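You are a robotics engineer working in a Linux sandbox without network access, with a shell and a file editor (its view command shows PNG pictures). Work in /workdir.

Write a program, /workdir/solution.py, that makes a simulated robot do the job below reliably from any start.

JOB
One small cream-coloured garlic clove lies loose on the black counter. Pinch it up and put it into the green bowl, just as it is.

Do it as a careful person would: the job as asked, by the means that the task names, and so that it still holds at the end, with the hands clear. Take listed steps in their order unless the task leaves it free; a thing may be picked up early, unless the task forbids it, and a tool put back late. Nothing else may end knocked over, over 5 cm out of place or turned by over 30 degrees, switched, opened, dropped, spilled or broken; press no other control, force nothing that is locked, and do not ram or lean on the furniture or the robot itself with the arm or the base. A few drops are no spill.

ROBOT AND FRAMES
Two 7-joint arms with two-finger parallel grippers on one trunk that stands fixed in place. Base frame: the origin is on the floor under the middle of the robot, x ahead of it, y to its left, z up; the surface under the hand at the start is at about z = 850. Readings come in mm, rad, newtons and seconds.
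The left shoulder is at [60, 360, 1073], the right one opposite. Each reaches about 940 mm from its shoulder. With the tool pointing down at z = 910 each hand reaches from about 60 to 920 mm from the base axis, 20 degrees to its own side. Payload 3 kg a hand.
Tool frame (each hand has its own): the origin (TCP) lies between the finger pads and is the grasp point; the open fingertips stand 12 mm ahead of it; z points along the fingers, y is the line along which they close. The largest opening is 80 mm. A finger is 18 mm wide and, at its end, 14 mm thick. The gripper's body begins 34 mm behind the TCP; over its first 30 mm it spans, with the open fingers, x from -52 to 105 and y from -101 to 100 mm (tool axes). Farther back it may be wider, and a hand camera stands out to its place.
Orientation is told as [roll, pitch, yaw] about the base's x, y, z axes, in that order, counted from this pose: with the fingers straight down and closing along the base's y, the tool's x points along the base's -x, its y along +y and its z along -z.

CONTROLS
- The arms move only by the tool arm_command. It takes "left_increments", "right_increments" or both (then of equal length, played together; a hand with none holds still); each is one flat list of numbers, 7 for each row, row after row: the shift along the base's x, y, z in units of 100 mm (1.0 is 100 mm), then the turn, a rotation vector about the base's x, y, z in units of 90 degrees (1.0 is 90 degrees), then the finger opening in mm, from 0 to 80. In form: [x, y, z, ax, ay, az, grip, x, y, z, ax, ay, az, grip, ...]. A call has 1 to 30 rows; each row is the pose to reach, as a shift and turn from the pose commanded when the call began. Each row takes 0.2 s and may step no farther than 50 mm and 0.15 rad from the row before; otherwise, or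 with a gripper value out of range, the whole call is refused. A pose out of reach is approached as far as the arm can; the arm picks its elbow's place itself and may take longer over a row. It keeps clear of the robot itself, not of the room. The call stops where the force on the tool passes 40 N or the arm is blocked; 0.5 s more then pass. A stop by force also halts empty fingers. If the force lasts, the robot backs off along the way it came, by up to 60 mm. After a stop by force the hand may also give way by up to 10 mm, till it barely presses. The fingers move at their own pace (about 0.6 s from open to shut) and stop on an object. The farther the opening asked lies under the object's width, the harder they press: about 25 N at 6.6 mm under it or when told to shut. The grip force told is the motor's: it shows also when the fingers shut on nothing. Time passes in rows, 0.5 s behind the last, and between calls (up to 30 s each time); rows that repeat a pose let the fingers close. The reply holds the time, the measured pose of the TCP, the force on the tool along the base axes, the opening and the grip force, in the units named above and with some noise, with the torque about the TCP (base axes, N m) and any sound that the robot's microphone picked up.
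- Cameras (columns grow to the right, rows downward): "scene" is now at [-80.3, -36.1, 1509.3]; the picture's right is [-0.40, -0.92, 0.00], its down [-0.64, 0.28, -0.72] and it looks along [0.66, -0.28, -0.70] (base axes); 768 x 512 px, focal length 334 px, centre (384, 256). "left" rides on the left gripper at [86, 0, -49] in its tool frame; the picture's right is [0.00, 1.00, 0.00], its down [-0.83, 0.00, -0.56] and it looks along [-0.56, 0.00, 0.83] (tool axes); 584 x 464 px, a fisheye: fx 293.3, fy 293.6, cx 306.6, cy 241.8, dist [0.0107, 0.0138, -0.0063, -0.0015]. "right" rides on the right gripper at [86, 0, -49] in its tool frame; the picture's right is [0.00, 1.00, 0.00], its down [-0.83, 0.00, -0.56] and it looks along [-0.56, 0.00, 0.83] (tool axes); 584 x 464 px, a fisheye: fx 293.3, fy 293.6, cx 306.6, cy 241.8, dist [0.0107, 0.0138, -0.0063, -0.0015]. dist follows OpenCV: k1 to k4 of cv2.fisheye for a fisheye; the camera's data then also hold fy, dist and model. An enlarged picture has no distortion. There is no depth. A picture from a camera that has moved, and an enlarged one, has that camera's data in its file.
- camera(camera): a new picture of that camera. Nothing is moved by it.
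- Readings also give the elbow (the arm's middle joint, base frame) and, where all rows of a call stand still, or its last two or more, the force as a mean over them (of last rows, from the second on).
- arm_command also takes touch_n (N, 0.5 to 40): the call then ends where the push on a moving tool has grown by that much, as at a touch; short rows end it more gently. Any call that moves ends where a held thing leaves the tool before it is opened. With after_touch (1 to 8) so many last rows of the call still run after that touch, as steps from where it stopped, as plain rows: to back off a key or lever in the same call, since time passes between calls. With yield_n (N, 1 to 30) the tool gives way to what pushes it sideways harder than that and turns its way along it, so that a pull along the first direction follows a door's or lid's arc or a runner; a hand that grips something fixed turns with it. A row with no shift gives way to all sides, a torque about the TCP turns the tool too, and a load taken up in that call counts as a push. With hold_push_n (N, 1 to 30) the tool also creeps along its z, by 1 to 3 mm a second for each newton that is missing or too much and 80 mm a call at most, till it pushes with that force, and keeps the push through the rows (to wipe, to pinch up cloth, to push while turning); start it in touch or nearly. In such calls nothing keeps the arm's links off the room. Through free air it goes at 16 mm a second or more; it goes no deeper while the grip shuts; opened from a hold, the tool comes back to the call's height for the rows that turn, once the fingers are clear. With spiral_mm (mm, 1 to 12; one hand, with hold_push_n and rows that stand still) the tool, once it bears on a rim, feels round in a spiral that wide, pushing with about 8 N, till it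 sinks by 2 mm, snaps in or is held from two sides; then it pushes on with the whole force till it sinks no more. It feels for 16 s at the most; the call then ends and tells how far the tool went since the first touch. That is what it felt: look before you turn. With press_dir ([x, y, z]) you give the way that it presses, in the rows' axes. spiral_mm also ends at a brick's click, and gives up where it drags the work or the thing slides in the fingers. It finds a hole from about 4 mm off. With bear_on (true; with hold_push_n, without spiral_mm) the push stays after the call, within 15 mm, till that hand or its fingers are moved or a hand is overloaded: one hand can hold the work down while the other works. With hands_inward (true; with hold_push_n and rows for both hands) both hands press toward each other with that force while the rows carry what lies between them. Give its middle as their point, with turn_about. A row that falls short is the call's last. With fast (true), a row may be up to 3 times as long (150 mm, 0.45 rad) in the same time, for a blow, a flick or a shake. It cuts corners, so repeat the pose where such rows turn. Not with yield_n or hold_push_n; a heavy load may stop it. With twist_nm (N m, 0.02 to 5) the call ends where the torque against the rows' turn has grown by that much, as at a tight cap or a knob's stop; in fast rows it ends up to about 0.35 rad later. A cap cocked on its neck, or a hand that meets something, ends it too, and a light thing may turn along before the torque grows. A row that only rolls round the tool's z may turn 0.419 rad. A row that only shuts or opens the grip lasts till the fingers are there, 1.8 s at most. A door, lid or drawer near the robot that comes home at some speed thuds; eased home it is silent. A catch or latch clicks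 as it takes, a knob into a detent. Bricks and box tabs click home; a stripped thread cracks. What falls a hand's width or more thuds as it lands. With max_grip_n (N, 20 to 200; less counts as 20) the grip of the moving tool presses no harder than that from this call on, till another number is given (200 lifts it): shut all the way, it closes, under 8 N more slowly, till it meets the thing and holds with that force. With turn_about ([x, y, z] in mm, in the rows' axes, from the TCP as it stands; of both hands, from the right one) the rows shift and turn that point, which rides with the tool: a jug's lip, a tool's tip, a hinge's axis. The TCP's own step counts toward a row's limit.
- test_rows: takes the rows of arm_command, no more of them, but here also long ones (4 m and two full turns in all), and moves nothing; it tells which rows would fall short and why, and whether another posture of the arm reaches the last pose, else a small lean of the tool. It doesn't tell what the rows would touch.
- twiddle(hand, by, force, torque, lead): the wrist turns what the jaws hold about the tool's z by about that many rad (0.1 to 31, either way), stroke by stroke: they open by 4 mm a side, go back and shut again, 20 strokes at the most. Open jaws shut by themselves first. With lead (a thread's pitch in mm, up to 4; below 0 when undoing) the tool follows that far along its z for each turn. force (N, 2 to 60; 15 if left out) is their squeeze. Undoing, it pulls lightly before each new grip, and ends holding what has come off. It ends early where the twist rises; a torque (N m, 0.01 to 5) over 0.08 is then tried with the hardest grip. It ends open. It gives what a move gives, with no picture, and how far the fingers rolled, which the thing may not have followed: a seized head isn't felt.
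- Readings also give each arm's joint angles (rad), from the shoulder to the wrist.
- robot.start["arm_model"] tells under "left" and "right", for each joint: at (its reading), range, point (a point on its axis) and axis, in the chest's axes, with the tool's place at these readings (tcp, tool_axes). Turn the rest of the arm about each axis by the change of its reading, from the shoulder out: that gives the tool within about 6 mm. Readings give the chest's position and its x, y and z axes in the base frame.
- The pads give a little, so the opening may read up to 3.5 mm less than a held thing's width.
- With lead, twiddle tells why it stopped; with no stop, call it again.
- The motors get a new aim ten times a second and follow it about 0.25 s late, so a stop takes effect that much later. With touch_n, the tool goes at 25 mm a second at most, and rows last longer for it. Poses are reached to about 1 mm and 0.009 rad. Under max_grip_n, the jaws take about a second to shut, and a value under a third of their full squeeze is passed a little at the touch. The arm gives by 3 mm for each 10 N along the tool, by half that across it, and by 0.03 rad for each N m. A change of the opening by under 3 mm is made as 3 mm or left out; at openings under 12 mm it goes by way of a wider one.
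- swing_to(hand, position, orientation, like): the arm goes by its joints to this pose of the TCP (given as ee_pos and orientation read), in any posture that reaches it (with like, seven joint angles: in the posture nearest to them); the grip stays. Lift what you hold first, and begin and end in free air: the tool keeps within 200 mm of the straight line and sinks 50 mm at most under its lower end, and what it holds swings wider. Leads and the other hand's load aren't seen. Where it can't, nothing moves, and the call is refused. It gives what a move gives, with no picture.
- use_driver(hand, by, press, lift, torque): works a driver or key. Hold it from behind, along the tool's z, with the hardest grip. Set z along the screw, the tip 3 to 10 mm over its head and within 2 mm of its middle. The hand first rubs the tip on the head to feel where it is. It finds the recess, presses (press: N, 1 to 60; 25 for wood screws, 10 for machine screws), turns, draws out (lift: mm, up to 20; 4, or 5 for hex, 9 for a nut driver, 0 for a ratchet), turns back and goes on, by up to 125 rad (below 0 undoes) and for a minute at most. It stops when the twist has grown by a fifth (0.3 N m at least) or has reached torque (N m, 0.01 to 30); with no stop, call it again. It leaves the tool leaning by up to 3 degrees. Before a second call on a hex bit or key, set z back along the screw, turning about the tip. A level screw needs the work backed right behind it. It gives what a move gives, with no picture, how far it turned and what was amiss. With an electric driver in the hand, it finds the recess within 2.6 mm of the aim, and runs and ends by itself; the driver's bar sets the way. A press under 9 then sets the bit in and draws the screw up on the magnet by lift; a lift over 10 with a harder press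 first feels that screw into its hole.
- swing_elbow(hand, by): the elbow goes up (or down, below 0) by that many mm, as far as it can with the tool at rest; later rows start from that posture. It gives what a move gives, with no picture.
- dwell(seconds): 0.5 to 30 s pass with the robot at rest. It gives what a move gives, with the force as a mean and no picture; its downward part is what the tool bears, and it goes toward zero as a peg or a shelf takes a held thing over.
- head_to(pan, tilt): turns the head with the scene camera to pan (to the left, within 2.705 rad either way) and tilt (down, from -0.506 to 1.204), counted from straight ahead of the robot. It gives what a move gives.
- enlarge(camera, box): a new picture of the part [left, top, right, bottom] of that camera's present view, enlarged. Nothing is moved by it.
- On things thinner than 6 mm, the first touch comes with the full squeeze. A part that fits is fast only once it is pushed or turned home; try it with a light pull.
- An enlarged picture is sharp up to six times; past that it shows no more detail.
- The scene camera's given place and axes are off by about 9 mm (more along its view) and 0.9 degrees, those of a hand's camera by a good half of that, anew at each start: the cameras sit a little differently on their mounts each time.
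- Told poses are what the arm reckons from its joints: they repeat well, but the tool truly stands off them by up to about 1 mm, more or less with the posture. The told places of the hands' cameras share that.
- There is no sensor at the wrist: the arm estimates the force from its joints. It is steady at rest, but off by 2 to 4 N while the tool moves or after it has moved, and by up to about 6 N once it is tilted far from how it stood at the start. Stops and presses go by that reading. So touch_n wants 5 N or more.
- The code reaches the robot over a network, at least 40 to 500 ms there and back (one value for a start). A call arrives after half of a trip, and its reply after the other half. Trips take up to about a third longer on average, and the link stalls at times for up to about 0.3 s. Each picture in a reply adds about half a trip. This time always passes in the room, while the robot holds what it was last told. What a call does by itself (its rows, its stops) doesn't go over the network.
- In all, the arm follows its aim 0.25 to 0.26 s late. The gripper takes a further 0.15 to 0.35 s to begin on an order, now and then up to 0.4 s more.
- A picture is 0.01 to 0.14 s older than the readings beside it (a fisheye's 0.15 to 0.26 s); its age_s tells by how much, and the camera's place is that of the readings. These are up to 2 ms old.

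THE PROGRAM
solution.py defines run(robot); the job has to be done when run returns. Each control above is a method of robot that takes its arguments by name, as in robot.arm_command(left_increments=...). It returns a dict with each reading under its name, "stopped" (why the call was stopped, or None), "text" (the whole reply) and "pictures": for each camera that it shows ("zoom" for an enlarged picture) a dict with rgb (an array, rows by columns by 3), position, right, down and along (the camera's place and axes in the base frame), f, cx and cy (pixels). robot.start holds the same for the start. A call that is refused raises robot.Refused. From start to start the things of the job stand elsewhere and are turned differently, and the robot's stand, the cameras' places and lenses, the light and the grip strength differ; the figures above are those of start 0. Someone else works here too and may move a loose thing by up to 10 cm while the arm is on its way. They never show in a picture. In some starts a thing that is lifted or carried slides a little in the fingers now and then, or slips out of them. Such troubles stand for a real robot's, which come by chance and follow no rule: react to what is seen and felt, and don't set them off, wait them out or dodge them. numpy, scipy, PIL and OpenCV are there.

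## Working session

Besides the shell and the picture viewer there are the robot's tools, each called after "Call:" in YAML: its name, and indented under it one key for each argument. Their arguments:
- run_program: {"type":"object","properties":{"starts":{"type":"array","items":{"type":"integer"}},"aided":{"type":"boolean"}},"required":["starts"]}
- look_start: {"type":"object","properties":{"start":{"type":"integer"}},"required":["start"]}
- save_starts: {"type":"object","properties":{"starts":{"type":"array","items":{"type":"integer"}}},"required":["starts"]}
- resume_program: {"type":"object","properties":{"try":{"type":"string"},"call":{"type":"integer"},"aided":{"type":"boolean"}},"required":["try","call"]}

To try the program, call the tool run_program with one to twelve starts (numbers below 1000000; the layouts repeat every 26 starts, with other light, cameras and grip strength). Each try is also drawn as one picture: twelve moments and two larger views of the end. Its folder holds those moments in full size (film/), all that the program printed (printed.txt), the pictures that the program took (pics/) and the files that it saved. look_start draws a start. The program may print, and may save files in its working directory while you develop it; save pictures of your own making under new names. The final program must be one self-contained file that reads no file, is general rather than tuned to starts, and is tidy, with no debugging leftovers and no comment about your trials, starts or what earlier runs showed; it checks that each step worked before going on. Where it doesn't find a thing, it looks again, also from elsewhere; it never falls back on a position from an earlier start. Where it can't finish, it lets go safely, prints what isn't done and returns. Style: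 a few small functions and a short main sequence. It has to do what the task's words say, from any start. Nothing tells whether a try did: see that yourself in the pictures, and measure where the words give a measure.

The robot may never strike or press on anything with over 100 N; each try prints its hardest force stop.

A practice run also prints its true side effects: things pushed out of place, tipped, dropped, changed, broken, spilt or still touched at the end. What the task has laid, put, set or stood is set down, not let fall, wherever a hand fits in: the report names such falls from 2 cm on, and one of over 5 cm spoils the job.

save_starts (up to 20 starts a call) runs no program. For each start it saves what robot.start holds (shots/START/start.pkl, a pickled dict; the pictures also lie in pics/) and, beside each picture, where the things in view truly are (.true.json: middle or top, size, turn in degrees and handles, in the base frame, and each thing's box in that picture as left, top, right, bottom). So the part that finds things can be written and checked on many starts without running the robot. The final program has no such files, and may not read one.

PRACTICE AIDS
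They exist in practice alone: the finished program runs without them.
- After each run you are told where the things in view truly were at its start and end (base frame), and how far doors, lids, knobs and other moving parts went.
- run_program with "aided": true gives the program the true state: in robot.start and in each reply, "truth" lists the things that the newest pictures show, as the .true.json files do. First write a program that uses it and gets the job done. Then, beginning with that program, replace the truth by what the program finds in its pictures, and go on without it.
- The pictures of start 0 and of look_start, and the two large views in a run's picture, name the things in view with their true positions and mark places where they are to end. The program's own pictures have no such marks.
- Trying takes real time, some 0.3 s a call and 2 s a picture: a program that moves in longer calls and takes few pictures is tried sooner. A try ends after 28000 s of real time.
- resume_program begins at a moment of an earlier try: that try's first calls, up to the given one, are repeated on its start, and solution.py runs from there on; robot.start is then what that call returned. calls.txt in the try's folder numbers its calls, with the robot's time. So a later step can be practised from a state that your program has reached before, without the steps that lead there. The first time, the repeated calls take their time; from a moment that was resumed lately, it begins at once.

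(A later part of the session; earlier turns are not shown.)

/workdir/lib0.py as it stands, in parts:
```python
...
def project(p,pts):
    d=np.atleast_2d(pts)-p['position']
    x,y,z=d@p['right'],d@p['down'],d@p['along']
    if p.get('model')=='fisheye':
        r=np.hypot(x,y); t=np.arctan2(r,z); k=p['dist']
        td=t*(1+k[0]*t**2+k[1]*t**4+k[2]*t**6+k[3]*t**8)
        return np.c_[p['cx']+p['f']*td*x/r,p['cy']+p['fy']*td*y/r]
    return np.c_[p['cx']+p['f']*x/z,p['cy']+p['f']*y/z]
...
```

```bash
cd /workdir; python3 - <<'E'
import pickle,cv2,numpy as np
from lib0 import project
ims=[]
for n,tag in ((1,'close'),(6,'close'),(9,'close'),(3,'down'),(6,'down'),(9,'down')):
    d=pickle.load(open(f'runs/008_start{n}/data.pkl','rb'))
    _,p,tr,pos,rot,gap=[x for x in d if x[0]==tag][0]
    im=np.ascontiguousarray(p['rgb'][...,::-1]); S=4
    im=cv2.resize(im,None,fx=S,fy=S,interpolation=cv2.INTER_CUBIC)
    for s in (-1,1):
        for y in (0,9,14):
            for z in (12,-6):
                q=(project(p,pos+rot@[9,s*(gap/2+y),z])[0]+.5)*S; cv2.circle(im,tuple(q.astype(int)),3,(0,0,255),-1)
    im=im[285*S:405*S,110*S:500*S]
    ims.append(cv2.resize(im,None,fx=.5,fy=.5,interpolation=cv2.INTER_AREA))
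cv2.imwrite('g.png',np.hstack([np.vstack(ims[:3]),np.vstack(ims[3:])]))
E
```

```text
(no output)
```

View /workdir/g.png

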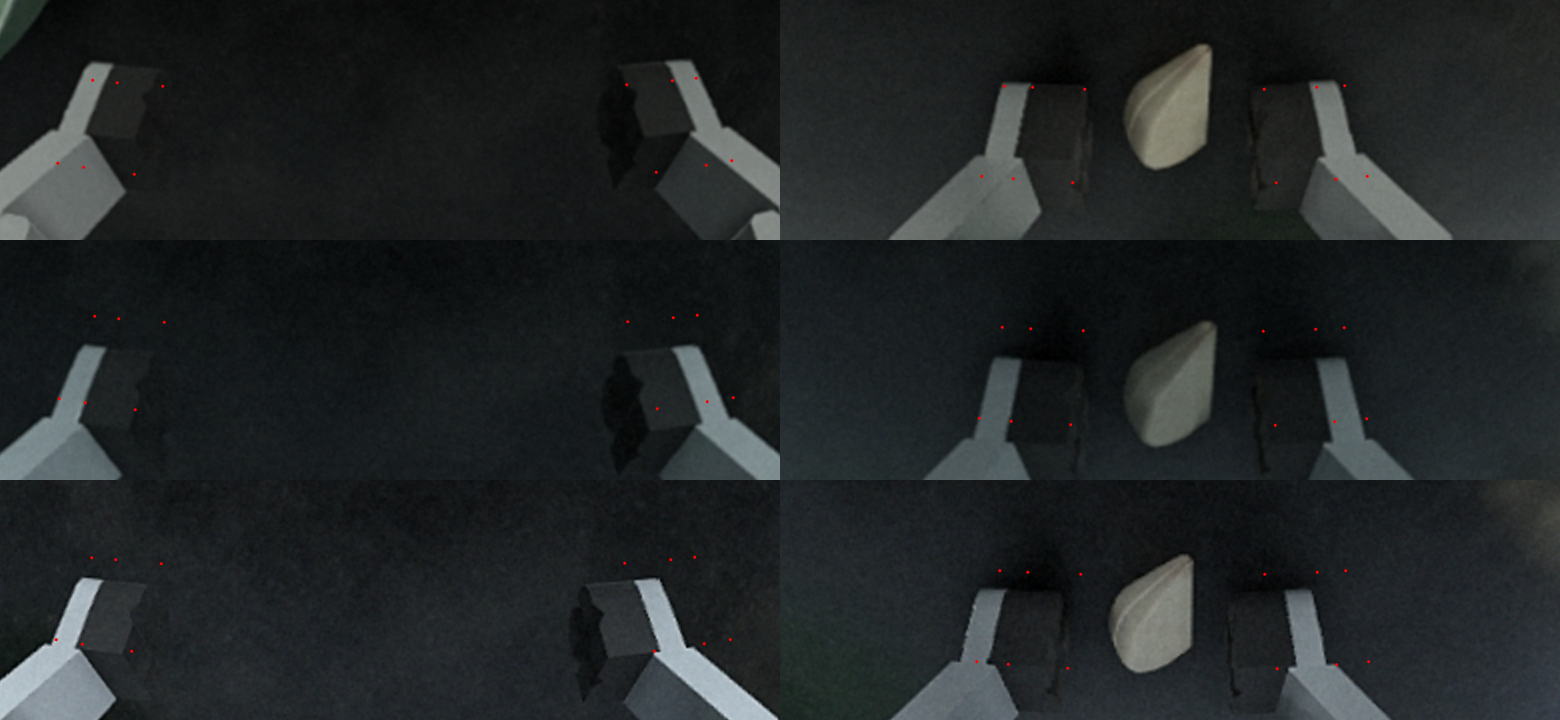

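```bash
cd /workdir; cat > vision.py <<'E'
"""Pinch a loose garlic clove off the counter and set it down in the green bowl."""
from collections import namedtuple
from itertools import product

import cv2
import numpy as np
from scipy.optimize import least_squares
from scipy.spatial.transform import Rotation

# Lengths are in mm, angles in rad and forces in N.
COUNTER_Z = 850.0
WORK_AREA = ((230.0, -600.0), (900.0, 600.0))
UP = np.array([0.0, 0.0, 1.0])

Bowl = namedtuple("Bowl", "xy radius height")
Clove = namedtuple("Clove", "xy footprint")


# ---------------------------------------------------------------- pictures

def axes_of(pic):
    return np.array([pic["right"], pic["down"], pic["along"]])


def bend(pic, angle):
    """Distance from the picture's centre, in focal lengths, of a ray that far off the axis."""
    if pic.get("model") != "fisheye":
        return np.tan(np.minimum(angle, 1.5))
    return angle * np.polyval([*pic["dist"][::-1], 1.0], angle ** 2)


def project(pic, points):
    """Pixels at which points of the base frame show."""
    local = (points - pic["position"]) @ axes_of(pic).T
    off = np.hypot(local[..., 0], local[..., 1]) + 1e-9
    scale = bend(pic, np.arctan2(off, local[..., 2])) / off
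    return local[..., :2] * scale[..., None] * [pic["f"], pic.get("fy", pic["f"])] + [pic["cx"], pic["cy"]]


def rays(pic, pixels):
    """Unit vectors of the base frame along which these pixels look."""
    flat = (pixels - np.array([pic["cx"], pic["cy"]])) / [pic["f"], pic.get("fy", pic["f"])]
    off = np.linalg.norm(flat, axis=-1, keepdims=True) + 1e-9
    angles = np.linspace(0.0, 1.5, 1500)
    angle = np.interp(off, bend(pic, angles), angles)
    return np.concatenate([flat / off * np.sin(angle), np.cos(angle)], axis=-1) @ axes_of(pic)


def top_view(pic, low, high, height, grain):
    """The picture laid flat at a height over the counter: colours and x, y of each cell."""
    xy = np.moveaxis(np.mgrid[low[0]:high[0]:grain, low[1]:high[1]:grain], 0, -1)
    pixels = project(pic, np.insert(xy, 2, COUNTER_Z + height, axis=-1)).astype(np.float32)
    return cv2.remap(pic["rgb"], pixels, None, cv2.INTER_LINEAR), xy


def disc(width):
    return cv2.getStructuringElement(cv2.MORPH_ELLIPSE, (int(width) | 1,) * 2)


def greenness(rgb):
    log = np.log(cv2.GaussianBlur(rgb.astype(np.float32), (0, 0), 1.0) + 12.0)
    return np.minimum(log[..., 1] - (log[..., 0] + log[..., 2]) / 2, log[..., 1] - log[..., 0] + 0.05)


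def green_mask(rgb):
    return cv2.morphologyEx((greenness(rgb) > 0.135).astype(np.uint8), cv2.MORPH_OPEN, disc(3))


def bowl_radius_at(bowl, height):
    return bowl.radius * np.sqrt(1.0 - 0.88 * (1.0 - np.clip(height / bowl.height, 0.0, 1.0)) ** 2)


def find_bowl(pic):
    """Fit a round bowl, nearly as high as its radius, to the largest green outline."""
    outlines, _ = cv2.findContours(green_mask(pic["rgb"]), cv2.RETR_EXTERNAL, cv2.CHAIN_APPROX_NONE)
    outline = max(outlines, key=cv2.contourArea, default=None)
    if outline is None or cv2.contourArea(outline) < 400:
        return None
    sight = rays(pic, cv2.convexHull(outline)[:, 0].astype(float))
    sight = sight[sight[:, 2] < -0.05]
    if len(sight) < 10:
        return None

    def crossings(heights):
        reach = (COUNTER_Z + heights[:, None] - pic["position"][2]) / sight[:, 2]
        return pic["position"][:2] + reach[..., None] * sight[:, :2]

    def shaped(params):
        return Bowl(params[:2], params[2], 0.9 * params[2])

    def misses(params):
        bowl = shaped(params)
        heights = np.linspace(0.0, bowl.height, 18)
        apart = np.linalg.norm(crossings(heights) - bowl.xy, axis=-1)
        return (apart - bowl_radius_at(bowl, heights)[:, None]).min(axis=0)

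    middle, radius = cv2.minEnclosingCircle(crossings(np.array([60.0]))[0].astype(np.float32))
    params = np.array([*middle, np.clip(radius, 50.0, 100.0)])
    for scale in (6.0, 1.5):
        params = least_squares(misses, params, loss="cauchy", f_scale=scale).x
    fits = 45 < params[2] < 110 and np.median(np.abs(misses(params))) < 3.0
    return shaped(params) if fits else None


def find_cloves(pic, low, high, grain=1.0):
    """Pale, clove-sized spots with dark counter all round them, the most clove-like first."""
    rgb, xy = top_view(pic, low, high, 3.0, grain)
    bowl = cv2.dilate(green_mask(rgb), disc(5 / grain)) > 0
    grey = np.where(bowl, 0, cv2.GaussianBlur(rgb.mean(axis=2).astype(np.float32), (0, 0), 0.8))
    window = np.ones((int(41 / grain),) * 2, np.uint8)
    relief = cv2.morphologyEx(np.where(bowl, np.median(grey), grey), cv2.MORPH_TOPHAT, window)
    pale = (relief > 20) & (relief > 0.33 * cv2.dilate(relief, window))
    count, labels, stats, _ = cv2.connectedComponentsWithStats(pale.astype(np.uint8))
    found = []
    for label in range(1, count):
        area = stats[label, cv2.CC_STAT_AREA] * grain ** 2
        if not 120 < area < 750:
            continue
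        spot = (labels == label).astype(np.uint8)
        ring = cv2.dilate(spot, disc(15 / grain)) > cv2.dilate(spot, disc(7 / grain))
        spot = spot > 0
        width, length = sorted(cv2.minAreaRect(xy[spot].astype(np.float32))[1])
        colour = rgb[spot].mean(axis=0)
        contrast = np.median(grey[spot]) / (np.percentile(grey[ring], 92) + 5)
        if width > 8 and 17 < length < 46 and contrast > 1.4 and np.ptp(colour) < 0.35 * colour.max():
            found.append((abs(np.log(area / 320)) + 1 / contrast, Clove(xy[spot].mean(axis=0), xy[spot])))
    return [clove for _, clove in sorted(found, key=lambda entry: entry[0])]


def sight_fingertips(pic, position, axes, gap):
    """Where each finger's metal tip is, and the ray along which the picture shows it."""
    grey = pic["rgb"].mean(axis=2).astype(np.float32)
    for side in (-1, 1):
        strip = [(STRIP_X, side * (gap / 2 + y), z) for y, z in ((STRIP_Y0, STRIP_Z), (STRIP_Y1, STRIP_Z), (STRIP_Y1, -1), (STRIP_Y0, -1))]
        corners = position + np.array(strip) @ axes.T
        pixels = project(pic, corners)
        left, top = np.floor(pixels.min(axis=0)).astype(int) - 8
        right, bottom = np.ceil(pixels.max(axis=0)).astype(int) + [8, -4]
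        model = np.zeros((bottom - top, right - left), np.float32)
        cv2.fillConvexPoly(model, np.round((pixels - [left, top]) * 16).astype(np.int32), 1.0, shift=4)
        scores = cv2.matchTemplate(grey[top - 35:bottom + 35, left - 35:right + 35], model, cv2.TM_CCOEFF_NORMED)
        _, score, _, best = cv2.minMaxLoc(scores)
        yield side, score, corners[:2].mean(axis=0), rays(pic, pixels[:2].mean(axis=0) + best - 35)
STRIP_X,STRIP_Y0,STRIP_Y1,STRIP_Z=8.7,9.0,13.7,12
E
cat > t1.py <<'E'
import pickle,time,numpy as np
from vision import *
np.set_printoptions(precision=1,suppress=True,linewidth=200)
def calib(p,pos,rot,gap):
    A=np.eye(3)*0.002; b=np.zeros(3); sc=[]
    for side,score,P,d in sight_fingertips(p,pos,rot,gap):
        sc.append(round(score,2))
        if score>0.8:
            M=np.eye(3)-np.outer(d,d); A+=M; b+=M@(P-p['position'])
    return rot.T@np.linalg.solve(A,b),sc
E_=[];S_=[]
for n in range(1,13):
    D={x[0]:x[1:] for x in pickle.load(open(f'runs/008_start{n}/data.pkl','rb'))}
    p,tr,pos,rot,gap=D['close']
    sh,sc=calib(p,pos,rot,gap); sh2,sc2=calib(*[D['over'][i] for i in (0,2,3,4)]); sh3,sc3=calib(*[D['hover'][i] for i in (0,2,3,4)])
    print(n,'shift',sh,sc,sh2,sc2,sh3,sc3); S_.append(sh)
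    s='   '
    for tag,(p,tr,pos,rot,gap) in D.items():
        if tag!='scene': p=dict(p,position=p['position']+rot@sh)
        g=[t for t in tr if t['name']=='garlic husk' and t['size'][0]==13]
        c=np.array([t for x in D.values() for t in x[1] if t['name']=='garlic husk' and t['size'][0]==13][0]['centre'][:2])
        b=[t for t in tr if t['name']=='bowl']
        if tag=='zoom':
            f=find_cloves(p,c-35,c+35,0.25); fp=f[0].footprint
            e=(fp.min(0)+fp.max(0))/2-c; E_.append(e)
            s+=f' zoom {e} {np.ptp(fp,axis=0)}'; continue
        if tag in('scene','over','close','hover'):
            t0=time.time(); f=find_cloves(p,*WORK_AREA); dt=time.time()-t0
            s+=f' {tag} {[(k.xy-c).round(0).tolist() for k in f]}'
        if tag=='down': continue
        B=find_bowl(p)
        if B and b: s+=f' B{(B.xy-b[0]["centre"][:2]).round(0)}r{B.radius:.0f}'
        elif B: s+=f' B?{B.xy}'
    print(s)
print(dt,'zoom err',np.mean(E_,0),np.std(E_,0),'shift',np.mean(S_,0),np.std(S_,0))
E
python3 t1.py
```

```text
1 shift [-3.   0.8 -1.9] [0.95, 0.95] [-3.4  1.  -1.8] [0.96, 0.95] [-4.2  1.  -0.9] [0.96, 0.97]
    scene [[2.0, -0.0]] B[-10.   1.]r78 over [[0.0, 1.0]] B[-2. -2.]r73 close [[1.0, 1.0]] B[-1. -2.]r73 zoom [-0.4 -0.5] [26.8 15. ] hover [[1.0, 0.0]] B[ 7. -3.]r71 B[-0. -1.]r73 B[ 0. -1.]r73
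2 shift [ 0.2 -6.3  7.6] [0.94, 0.94] [ 0.9 -6.7  7.2] [0.95, 0.85] [-0.6 -6.4  8.6] [0.94, 0.95]
    scene [[4.0, 6.0]] B[-6.  2.]r79 over [[2.0, 2.0]] B[ 0. 17.]r75 close [[1.0, 1.0]] zoom [0.1 0. ] [26.8 15. ] hover [[2.0, 1.0]] B[ 0. -0.]r73 B[ 0. -0.]r73
3 shift [ 0.5  0.8 -1.9] [0.96, 0.95] [ 0.7  1.  -2.3] [0.96, 0.94] [-0.3  0.5 -1.3] [0.96, 0.96]
    scene [[1.0, 8.0]] B[-9.  4.]r81 over [[1.0, -0.0]] B[-14.  -2.]r71 close [[1.0, 1.0]] zoom [-0.1 -0.5] [26.8 15. ] hover [[1.0, 1.0]] B[ 0. -1.]r73 B[ 0. -0.]r73
4 shift [-0.5  0.9  3.1] [0.79, 0.94] [ 7.4 -4.3 -1.8] [0.81, 0.95] [ 4.4 -4.   0.8] [0.75, 0.95]
    scene [[7.0, -2.0]] over [[3.0, 9.0]] B[-3. 11.]r72 close [[3.0, 6.0]] B[ 1. 11.]r70 zoom [2.6 5.1] [25.8 14.2] hover [[5.0, 6.0]] B[-1. 17.]r72 B[5. 5.]r71 B[5. 5.]r71
5 shift [-3.   0.8  3.5] [0.95, 0.96] [-2.7  1.   3.2] [0.96, 0.96] [-4.3  0.6  4.3] [0.96, 0.96]
    scene [[23.0, 1.0]] B[24. -8.]r83 over [[1.0, 2.0]] close [[1.0, 1.0]] zoom [-0.4  0.5] [26.8 15. ] hover [[1.0, 1.0]] B[-0. -0.]r73 B[0. 0.]r73
6 shift [1.3 1.2 5.6] [0.96, 0.96] [1.4 0.6 5.1] [0.96, 0.94] [0.2 0.7 5.7] [0.96, 0.96]
    scene [[1.0, 26.0]] B[-9. 35.]r80 over [[-1.0, 0.0]] close [[-0.0, 1.0]] zoom [-1.2  0.1] [27.  14.8] hover [[-0.0, 1.0]] B[-2. -0.]r73 B[-1.  0.]r73
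7 shift [ 2.2  8.  -5.9] [0.92, 0.94] [ 2.1  7.8 -6.6] [0.92, 0.96] [-0.1  7.4 -4. ] [0.91, 0.95]
    scene [[4.0, -1.0]] B[-10.  -1.]r78 over [[1.0, 0.0]] B[-10.  -3.]r73 close [[0.0, 2.0]] zoom [-0.8  0.6] [26.5 14.8] hover [[350.0, -38.0], [1.0, 3.0]] B[-1. -0.]r74 B[-1.  0.]r73
8 shift [0.9 1.9 0.2] [0.96, 0.95] [ 0.9  2.1 -0.3] [0.96, 0.95] [-0.5  1.8  1.1] [0.96, 0.96]
    scene [[17.0, 17.0], [473.0, 266.0]] B[21. 17.]r80 over [[0.0, -1.0]] close [[1.0, 1.0]] zoom [-0.4 -0.5] [26.8 15. ] hover [[0.0, 0.0]] B[-1. -1.]r73 B[-1. -1.]r73
9 shift [5.7 5.1 0.2] [0.94, 0.95] [ 5.3  5.5 -0.1] [0.85, 0.95] [4.5 4.7 0.9] [0.95, 0.96]
    scene [[-2.0, 12.0]] B[-10.  14.]r80 over [[0.0, 0.0]] B[  1. -21.]r64 close [[0.0, 1.0]] zoom [-0.6  0. ] [26.8 15. ] hover [[0.0, 1.0]] B[-97.  33.]r67 B[-2. -1.]r73 B[ 0. -1.]r73
10 shift [2.7 2.3 2.2] [0.96, 0.96] [5.2 4.2 1. ] [0.88, 0.73] [2.  2.3 2.9] [0.95, 0.96]
    scene [[-3.0, -15.0]] B[-19. -19.]r80 over [[0.0, -0.0]] B[12.  1.]r66 close [[0.0, 1.0]] zoom [-0.6 -0.2] [26.8 15. ] hover [[0.0, 1.0]] B[-13.  10.]r75 B[-1. -1.]r73 B[1. 0.]r74
11 shift [-8.  -3.4  5.9] [0.96, 0.9] [-7.8 -2.8  5.6] [0.96, 0.94] [-8.9 -2.7  6.7] [0.94, 0.95]
    scene [[17.0, 6.0], [472.0, 242.0]] B[5. 5.]r80 over [[-1.0, -0.0]] B[ 0. -1.]r73 close [[-0.0, 0.0]] B[ 3. 15.]r70 zoom [-1.4 -0.5] [26.8 15. ] hover [[-0.0, -0.0]] B[-2. -1.]r73 B[-1. -1.]r73
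12 shift [ 2.3 -3.2 -3.9] [0.96, 0.94] [ 1.6 -3.  -2.9] [0.96, 0.93] [ 0.2 -2.7 -2.4] [0.97, 0.95]
    scene [[-22.0, -1.0]] B[-48.  14.]r74 over [[3.0, 0.0]] close [[2.0, 0.0]] zoom [ 0.9 -0.8] [26.8 15. ] hover [[2.0, -0.0]] B[-1. -2.]r74 B[ 0. -2.]r74
0.11034798622131348 zoom err [-0.2  0.3] [1.  1.5] shift [0.1 0.7 1.2] [3.4 3.6 4. ]
```

```bash
cd /workdir; cat > t2.py <<'E'
import pickle,numpy as np
from vision import *
np.set_printoptions(precision=1,suppress=True,linewidth=200)
exec(open('t1.py').read().split('E_=[]')[0].split('linewidth=200)')[1])
ims=[]
for n,tag in ((1,'hover'),(1,'close'),(1,'over'),(10,'hover'),(4,'scene'),(4,'over'),(7,'hover'),(6,'bowl2')):
    D={x[0]:x[1:] for x in pickle.load(open(f'runs/008_start{n}/data.pkl','rb'))}
    sh,_=calib(*[D['close'][i] for i in (0,2,3,4)])
    p,tr,pos,rot,gap=D[tag]
    if tag!='scene': p=dict(p,position=p['position']+rot@sh)
    m=green_mask(p['rgb']); im=np.ascontiguousarray(p['rgb'][...,::-1])
    cs,_=cv2.findContours(m,0,1); cv2.drawContours(im,cs,-1,(0,0,255),1)
    b=np.array([t for t in tr if t['name']=='bowl'][0]['centre'][:2]) if any(t['name']=='bowl' for t in tr) else None
    if n==1:
        o=max(cs,key=cv2.contourArea)[:,0].astype(float); s=rays(p,o)
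        print(tag,[ (z,round(float(np.linalg.norm(p['position'][:2]+s[:,:2]*((850+z-p['position'][2])/s[:,2])[:,None]-b,axis=1)[o[:,0]>3].min()),0)) for z in range(0,72,6)])
    if tag=='scene': im=cv2.resize(im[270:386,300:446],(584,464))
    ims.append(cv2.resize(im,None,fx=.7,fy=.7,interpolation=cv2.INTER_AREA))
cv2.imwrite('g.png',np.vstack([np.hstack(ims[:4]),np.hstack(ims[4:])]))
E
python3 t2.py
```

```text
hover [(0, 8.0), (6, 1.0), (12, 7.0), (18, 14.0), (24, 21.0), (30, 29.0), (36, 36.0), (42, 43.0), (48, 51.0), (54, 58.0), (60, 65.0), (66, 70.0)]
close [(0, 27.0), (6, 31.0), (12, 35.0), (18, 39.0), (24, 43.0), (30, 48.0), (36, 52.0), (42, 56.0), (48, 60.0), (54, 65.0), (60, 69.0), (66, 71.0)]
over [(0, 32.0), (6, 35.0), (12, 39.0), (18, 42.0), (24, 46.0), (30, 50.0), (36, 53.0), (42, 57.0), (48, 61.0), (54, 64.0), (60, 68.0), (66, 71.0)]
```

View /workdir/g.png

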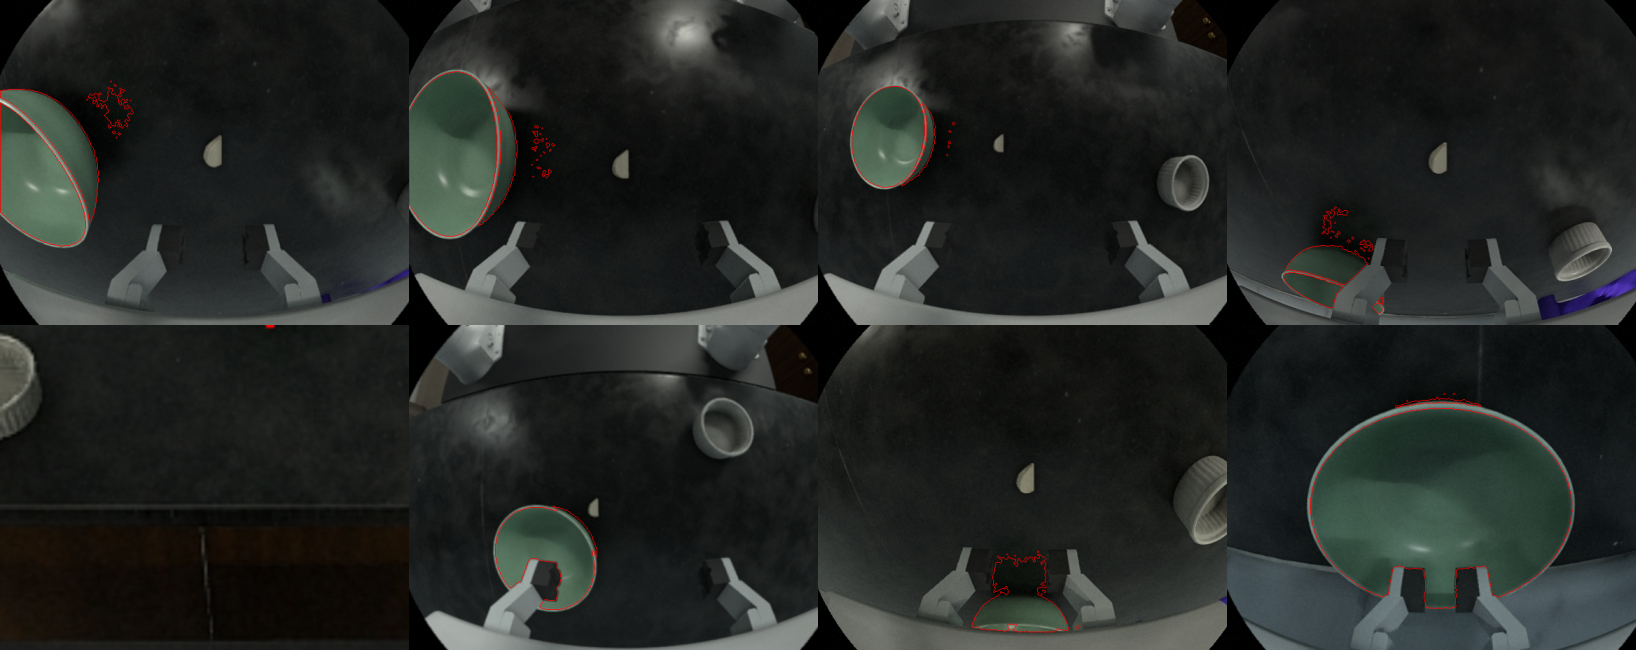

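```bash
cd /workdir; python3 - <<'E'
s=open('vision.py').read()
a=s.index('def greenness'); b=s.index('def bowl_radius_at')
s=s[:a]+'''def green_mask(rgb):
    """The bowl's pixels, with its paler rim and without its dim glow on the counter."""
    smooth = cv2.GaussianBlur(rgb.astype(np.float32), (0, 0), 1.0)
    red, green, blue = np.moveaxis(np.log(smooth + 12.0), -1, 0)
    tint = np.minimum(green - (red + blue) / 2, green - red + 0.05)
    glaze = cv2.morphologyEx(((tint > 0.135) & (smooth[..., 1] > 30)).astype(np.uint8), cv2.MORPH_OPEN, disc(3))
    rim = (tint > 0.075) & (smooth[..., 1] > 55) & (cv2.dilate(glaze, disc(9)) > 0)
    return cv2.morphologyEx(glaze | rim, cv2.MORPH_CLOSE, disc(5))


'''+s[b:]
open('vision.py','w').write(s)
E
cat > t3.py <<'E'
import pickle,numpy as np
from vision import *
np.set_printoptions(precision=1,suppress=True,linewidth=200)
exec(open('t1.py').read().split('E_=[]')[0].split('linewidth=200)')[1])
zs=np.arange(0,72,6); best=np.full(len(zs),999.)
ims=[]
for n,tag in ((1,'hover'),(1,'close'),(1,'over'),(10,'hover'),(9,'hover'),(11,'over'),(11,'close'),(6,'bowl2'),(7,'hover'),(4,'scene'),(12,'scene'),(6,'scene')):
    D={x[0]:x[1:] for x in pickle.load(open(f'runs/008_start{n}/data.pkl','rb'))}
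    sh,_=calib(*[D['close'][i] for i in (0,2,3,4)])
    p,tr,pos,rot,gap=D[tag]
    if tag!='scene': p=dict(p,position=p['position']+rot@sh)
    m=green_mask(p['rgb']); im=np.ascontiguousarray(p['rgb'][...,::-1])
    cs,_=cv2.findContours(m,0,1); cv2.drawContours(im,cs,-1,(0,0,255),1)
    b=np.array([t for t in D['scene'][1] if t['name']=='bowl'][0]['centre'][:2])
    o=max(cs,key=cv2.contourArea)[:,0]
    if tag in('hover','close','over') and n in (1,11):
        o=o[o[:,0]>3].astype(float); s=rays(p,o)
        apart=np.array([np.linalg.norm(p['position'][:2]+s[:,:2]*((850+z-p['position'][2])/s[:,2])[:,None]-b,axis=1) for z in zs])
        print(n,tag,apart.min(1)); best=np.minimum(best,apart.min(1))
    if tag=='scene':
        u,v=project(p,np.r_[b,890]).astype(int); im=cv2.resize(im[v-58:v+58,u-73:u+73],(584,464))
    ims.append(cv2.resize(im,None,fx=.55,fy=.55,interpolation=cv2.INTER_AREA))
cv2.imwrite('g.png',np.vstack([np.hstack(ims[i:i+4]) for i in (0,4,8)]))
print(zs); print(bowl_radius_at(Bowl(0,76,68),zs))
E
python3 t3.py; python3 t1.py | grep -v shift | cut -c1-230
```

```text
1 hover [45.3 50.6 55.8 61.1 65.  67.8 70.3 71.7 73.5 74.3 74.8 76.4]
1 close [50.7 54.2 57.7 61.1 64.4 67.4 69.8 71.8 72.6 73.4 74.4 75.2]
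1 over [50.6 53.8 57.  60.2 63.4 66.3 68.7 70.8 72.  72.9 73.7 74.8]
11 over [45.2 50.  54.8 59.7 64.5 67.3 69.6 71.6 72.5 73.  73.2 73.7]
11 close [34.1 41.6 49.1 56.6 63.1 66.5 68.3 70.5 73.3 77.4 82.8 89.1]
[ 0  6 12 18 24 30 36 42 48 54 60 66]
[26.3 39.4 48.3 55.  60.4 64.7 68.2 70.9 73.1 74.6 75.5 76. ]
    scene [[2.0, -0.0]] B[-3.  1.]r79 over [[0.0, 1.0]] B[-0.  1.]r77 close [[1.0, 1.0]] B[-0.  3.]r76 zoom [-0.4 -0.5] [26.8 15. ] hover [[1.0, 0.0]] B[-4.  4.]r77 B[-0. -1.]r75 B[ 0. -1.]r75
    scene [[4.0, 6.0]] B[-2. -2.]r82 over [[2.0, 2.0]] B[ 1. 11.]r77 close [[1.0, 1.0]] zoom [0.1 0. ] [26.8 15. ] hover [[2.0, 1.0]] B[13. -6.]r73 B[ 0. -0.]r75 B[ 0. -0.]r75
    scene [[1.0, 8.0]] B[-1.  6.]r81 over [[1.0, -0.0]] B[-9. -1.]r73 close [[1.0, 1.0]] zoom [-0.1 -0.5] [26.8 15. ] hover [[1.0, 1.0]] B[ 0. -1.]r75 B[-0. -0.]r74
    scene [[7.0, -2.0]] B[ 1. -1.]r80 over [[3.0, 9.0]] B[-1. 10.]r74 close [[3.0, 6.0]] B[ 0. 13.]r72 zoom [2.6 5.1] [25.8 14.2] hover [[5.0, 6.0]] B[-1. 14.]r74 B[5. 5.]r73 B[3. 5.]r72
    scene [[23.0, 1.0]] B[31. -9.]r84 over [[1.0, 2.0]] B[-3. 10.]r77 close [[1.0, 1.0]] zoom [-0.4  0.5] [26.8 15. ] hover [[1.0, 1.0]] B[-0. -0.]r75 B[0. 0.]r75
    scene [[1.0, 26.0]] B[-1. 33.]r81 over [[-1.0, 0.0]] B[-12.   5.]r76 close [[-0.0, 1.0]] zoom [-1.2  0.1] [27.  14.8] hover [[-0.0, 1.0]] B[ 12. -20.]r69 B[-1. -0.]r75 B[-1. -0.]r75
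    scene [[4.0, -1.0]] B[-4. -1.]r79 over [[1.0, 0.0]] B[-6. -3.]r75 close [[0.0, 2.0]] zoom [-0.8  0.6] [26.5 14.8] hover [[1.0, 3.0]] B[-24.  11.]r80 B[-1.  0.]r75 B[-2.  0.]r74
    scene [[17.0, 17.0], [473.0, 266.0]] B[25. 15.]r82 over [[0.0, -1.0]] close [[1.0, 1.0]] zoom [-0.4 -0.5] [26.8 15. ] hover [[0.0, 0.0]] B[-1. -1.]r75 B[-1. -1.]r74
    scene [[-2.0, 12.0]] B[-6. 12.]r83 over [[0.0, 0.0]] B[-2.  6.]r78 close [[0.0, 1.0]] zoom [-0.6  0. ] [26.8 15. ] hover [[0.0, 1.0]] B[-7.  7.]r75 B[-1. -1.]r74 B[-1. -1.]r74
    scene [[-3.0, -15.0]] B[-12. -19.]r80 over [[0.0, -0.0]] B[-4.  2.]r76 close [[0.0, 1.0]] zoom [-0.6 -0.2] [26.8 15. ] hover [[0.0, 1.0]] B[-4. -1.]r74 B[-1. -1.]r75 B[-0. -0.]r75
    scene [[17.0, 6.0], [472.0, 242.0]] B[11.  2.]r80 over [[-1.0, -0.0]] B[1. 4.]r77 close [[-0.0, 0.0]] B[ 3. 11.]r73 zoom [-1.4 -0.5] [26.8 15. ] hover [[-0.0, -0.0]] B[-2. -2.]r74 B[-1. -1.]r74
    scene [[-22.0, -1.0]] B[-44.  12.]r76 over [[3.0, 0.0]] close [[2.0, 0.0]] zoom [ 0.9 -0.8] [26.8 15. ] hover [[2.0, -0.0]] B[-10. -10.]r62 B[-1. -2.]r75 B[ 0. -2.]r75
```

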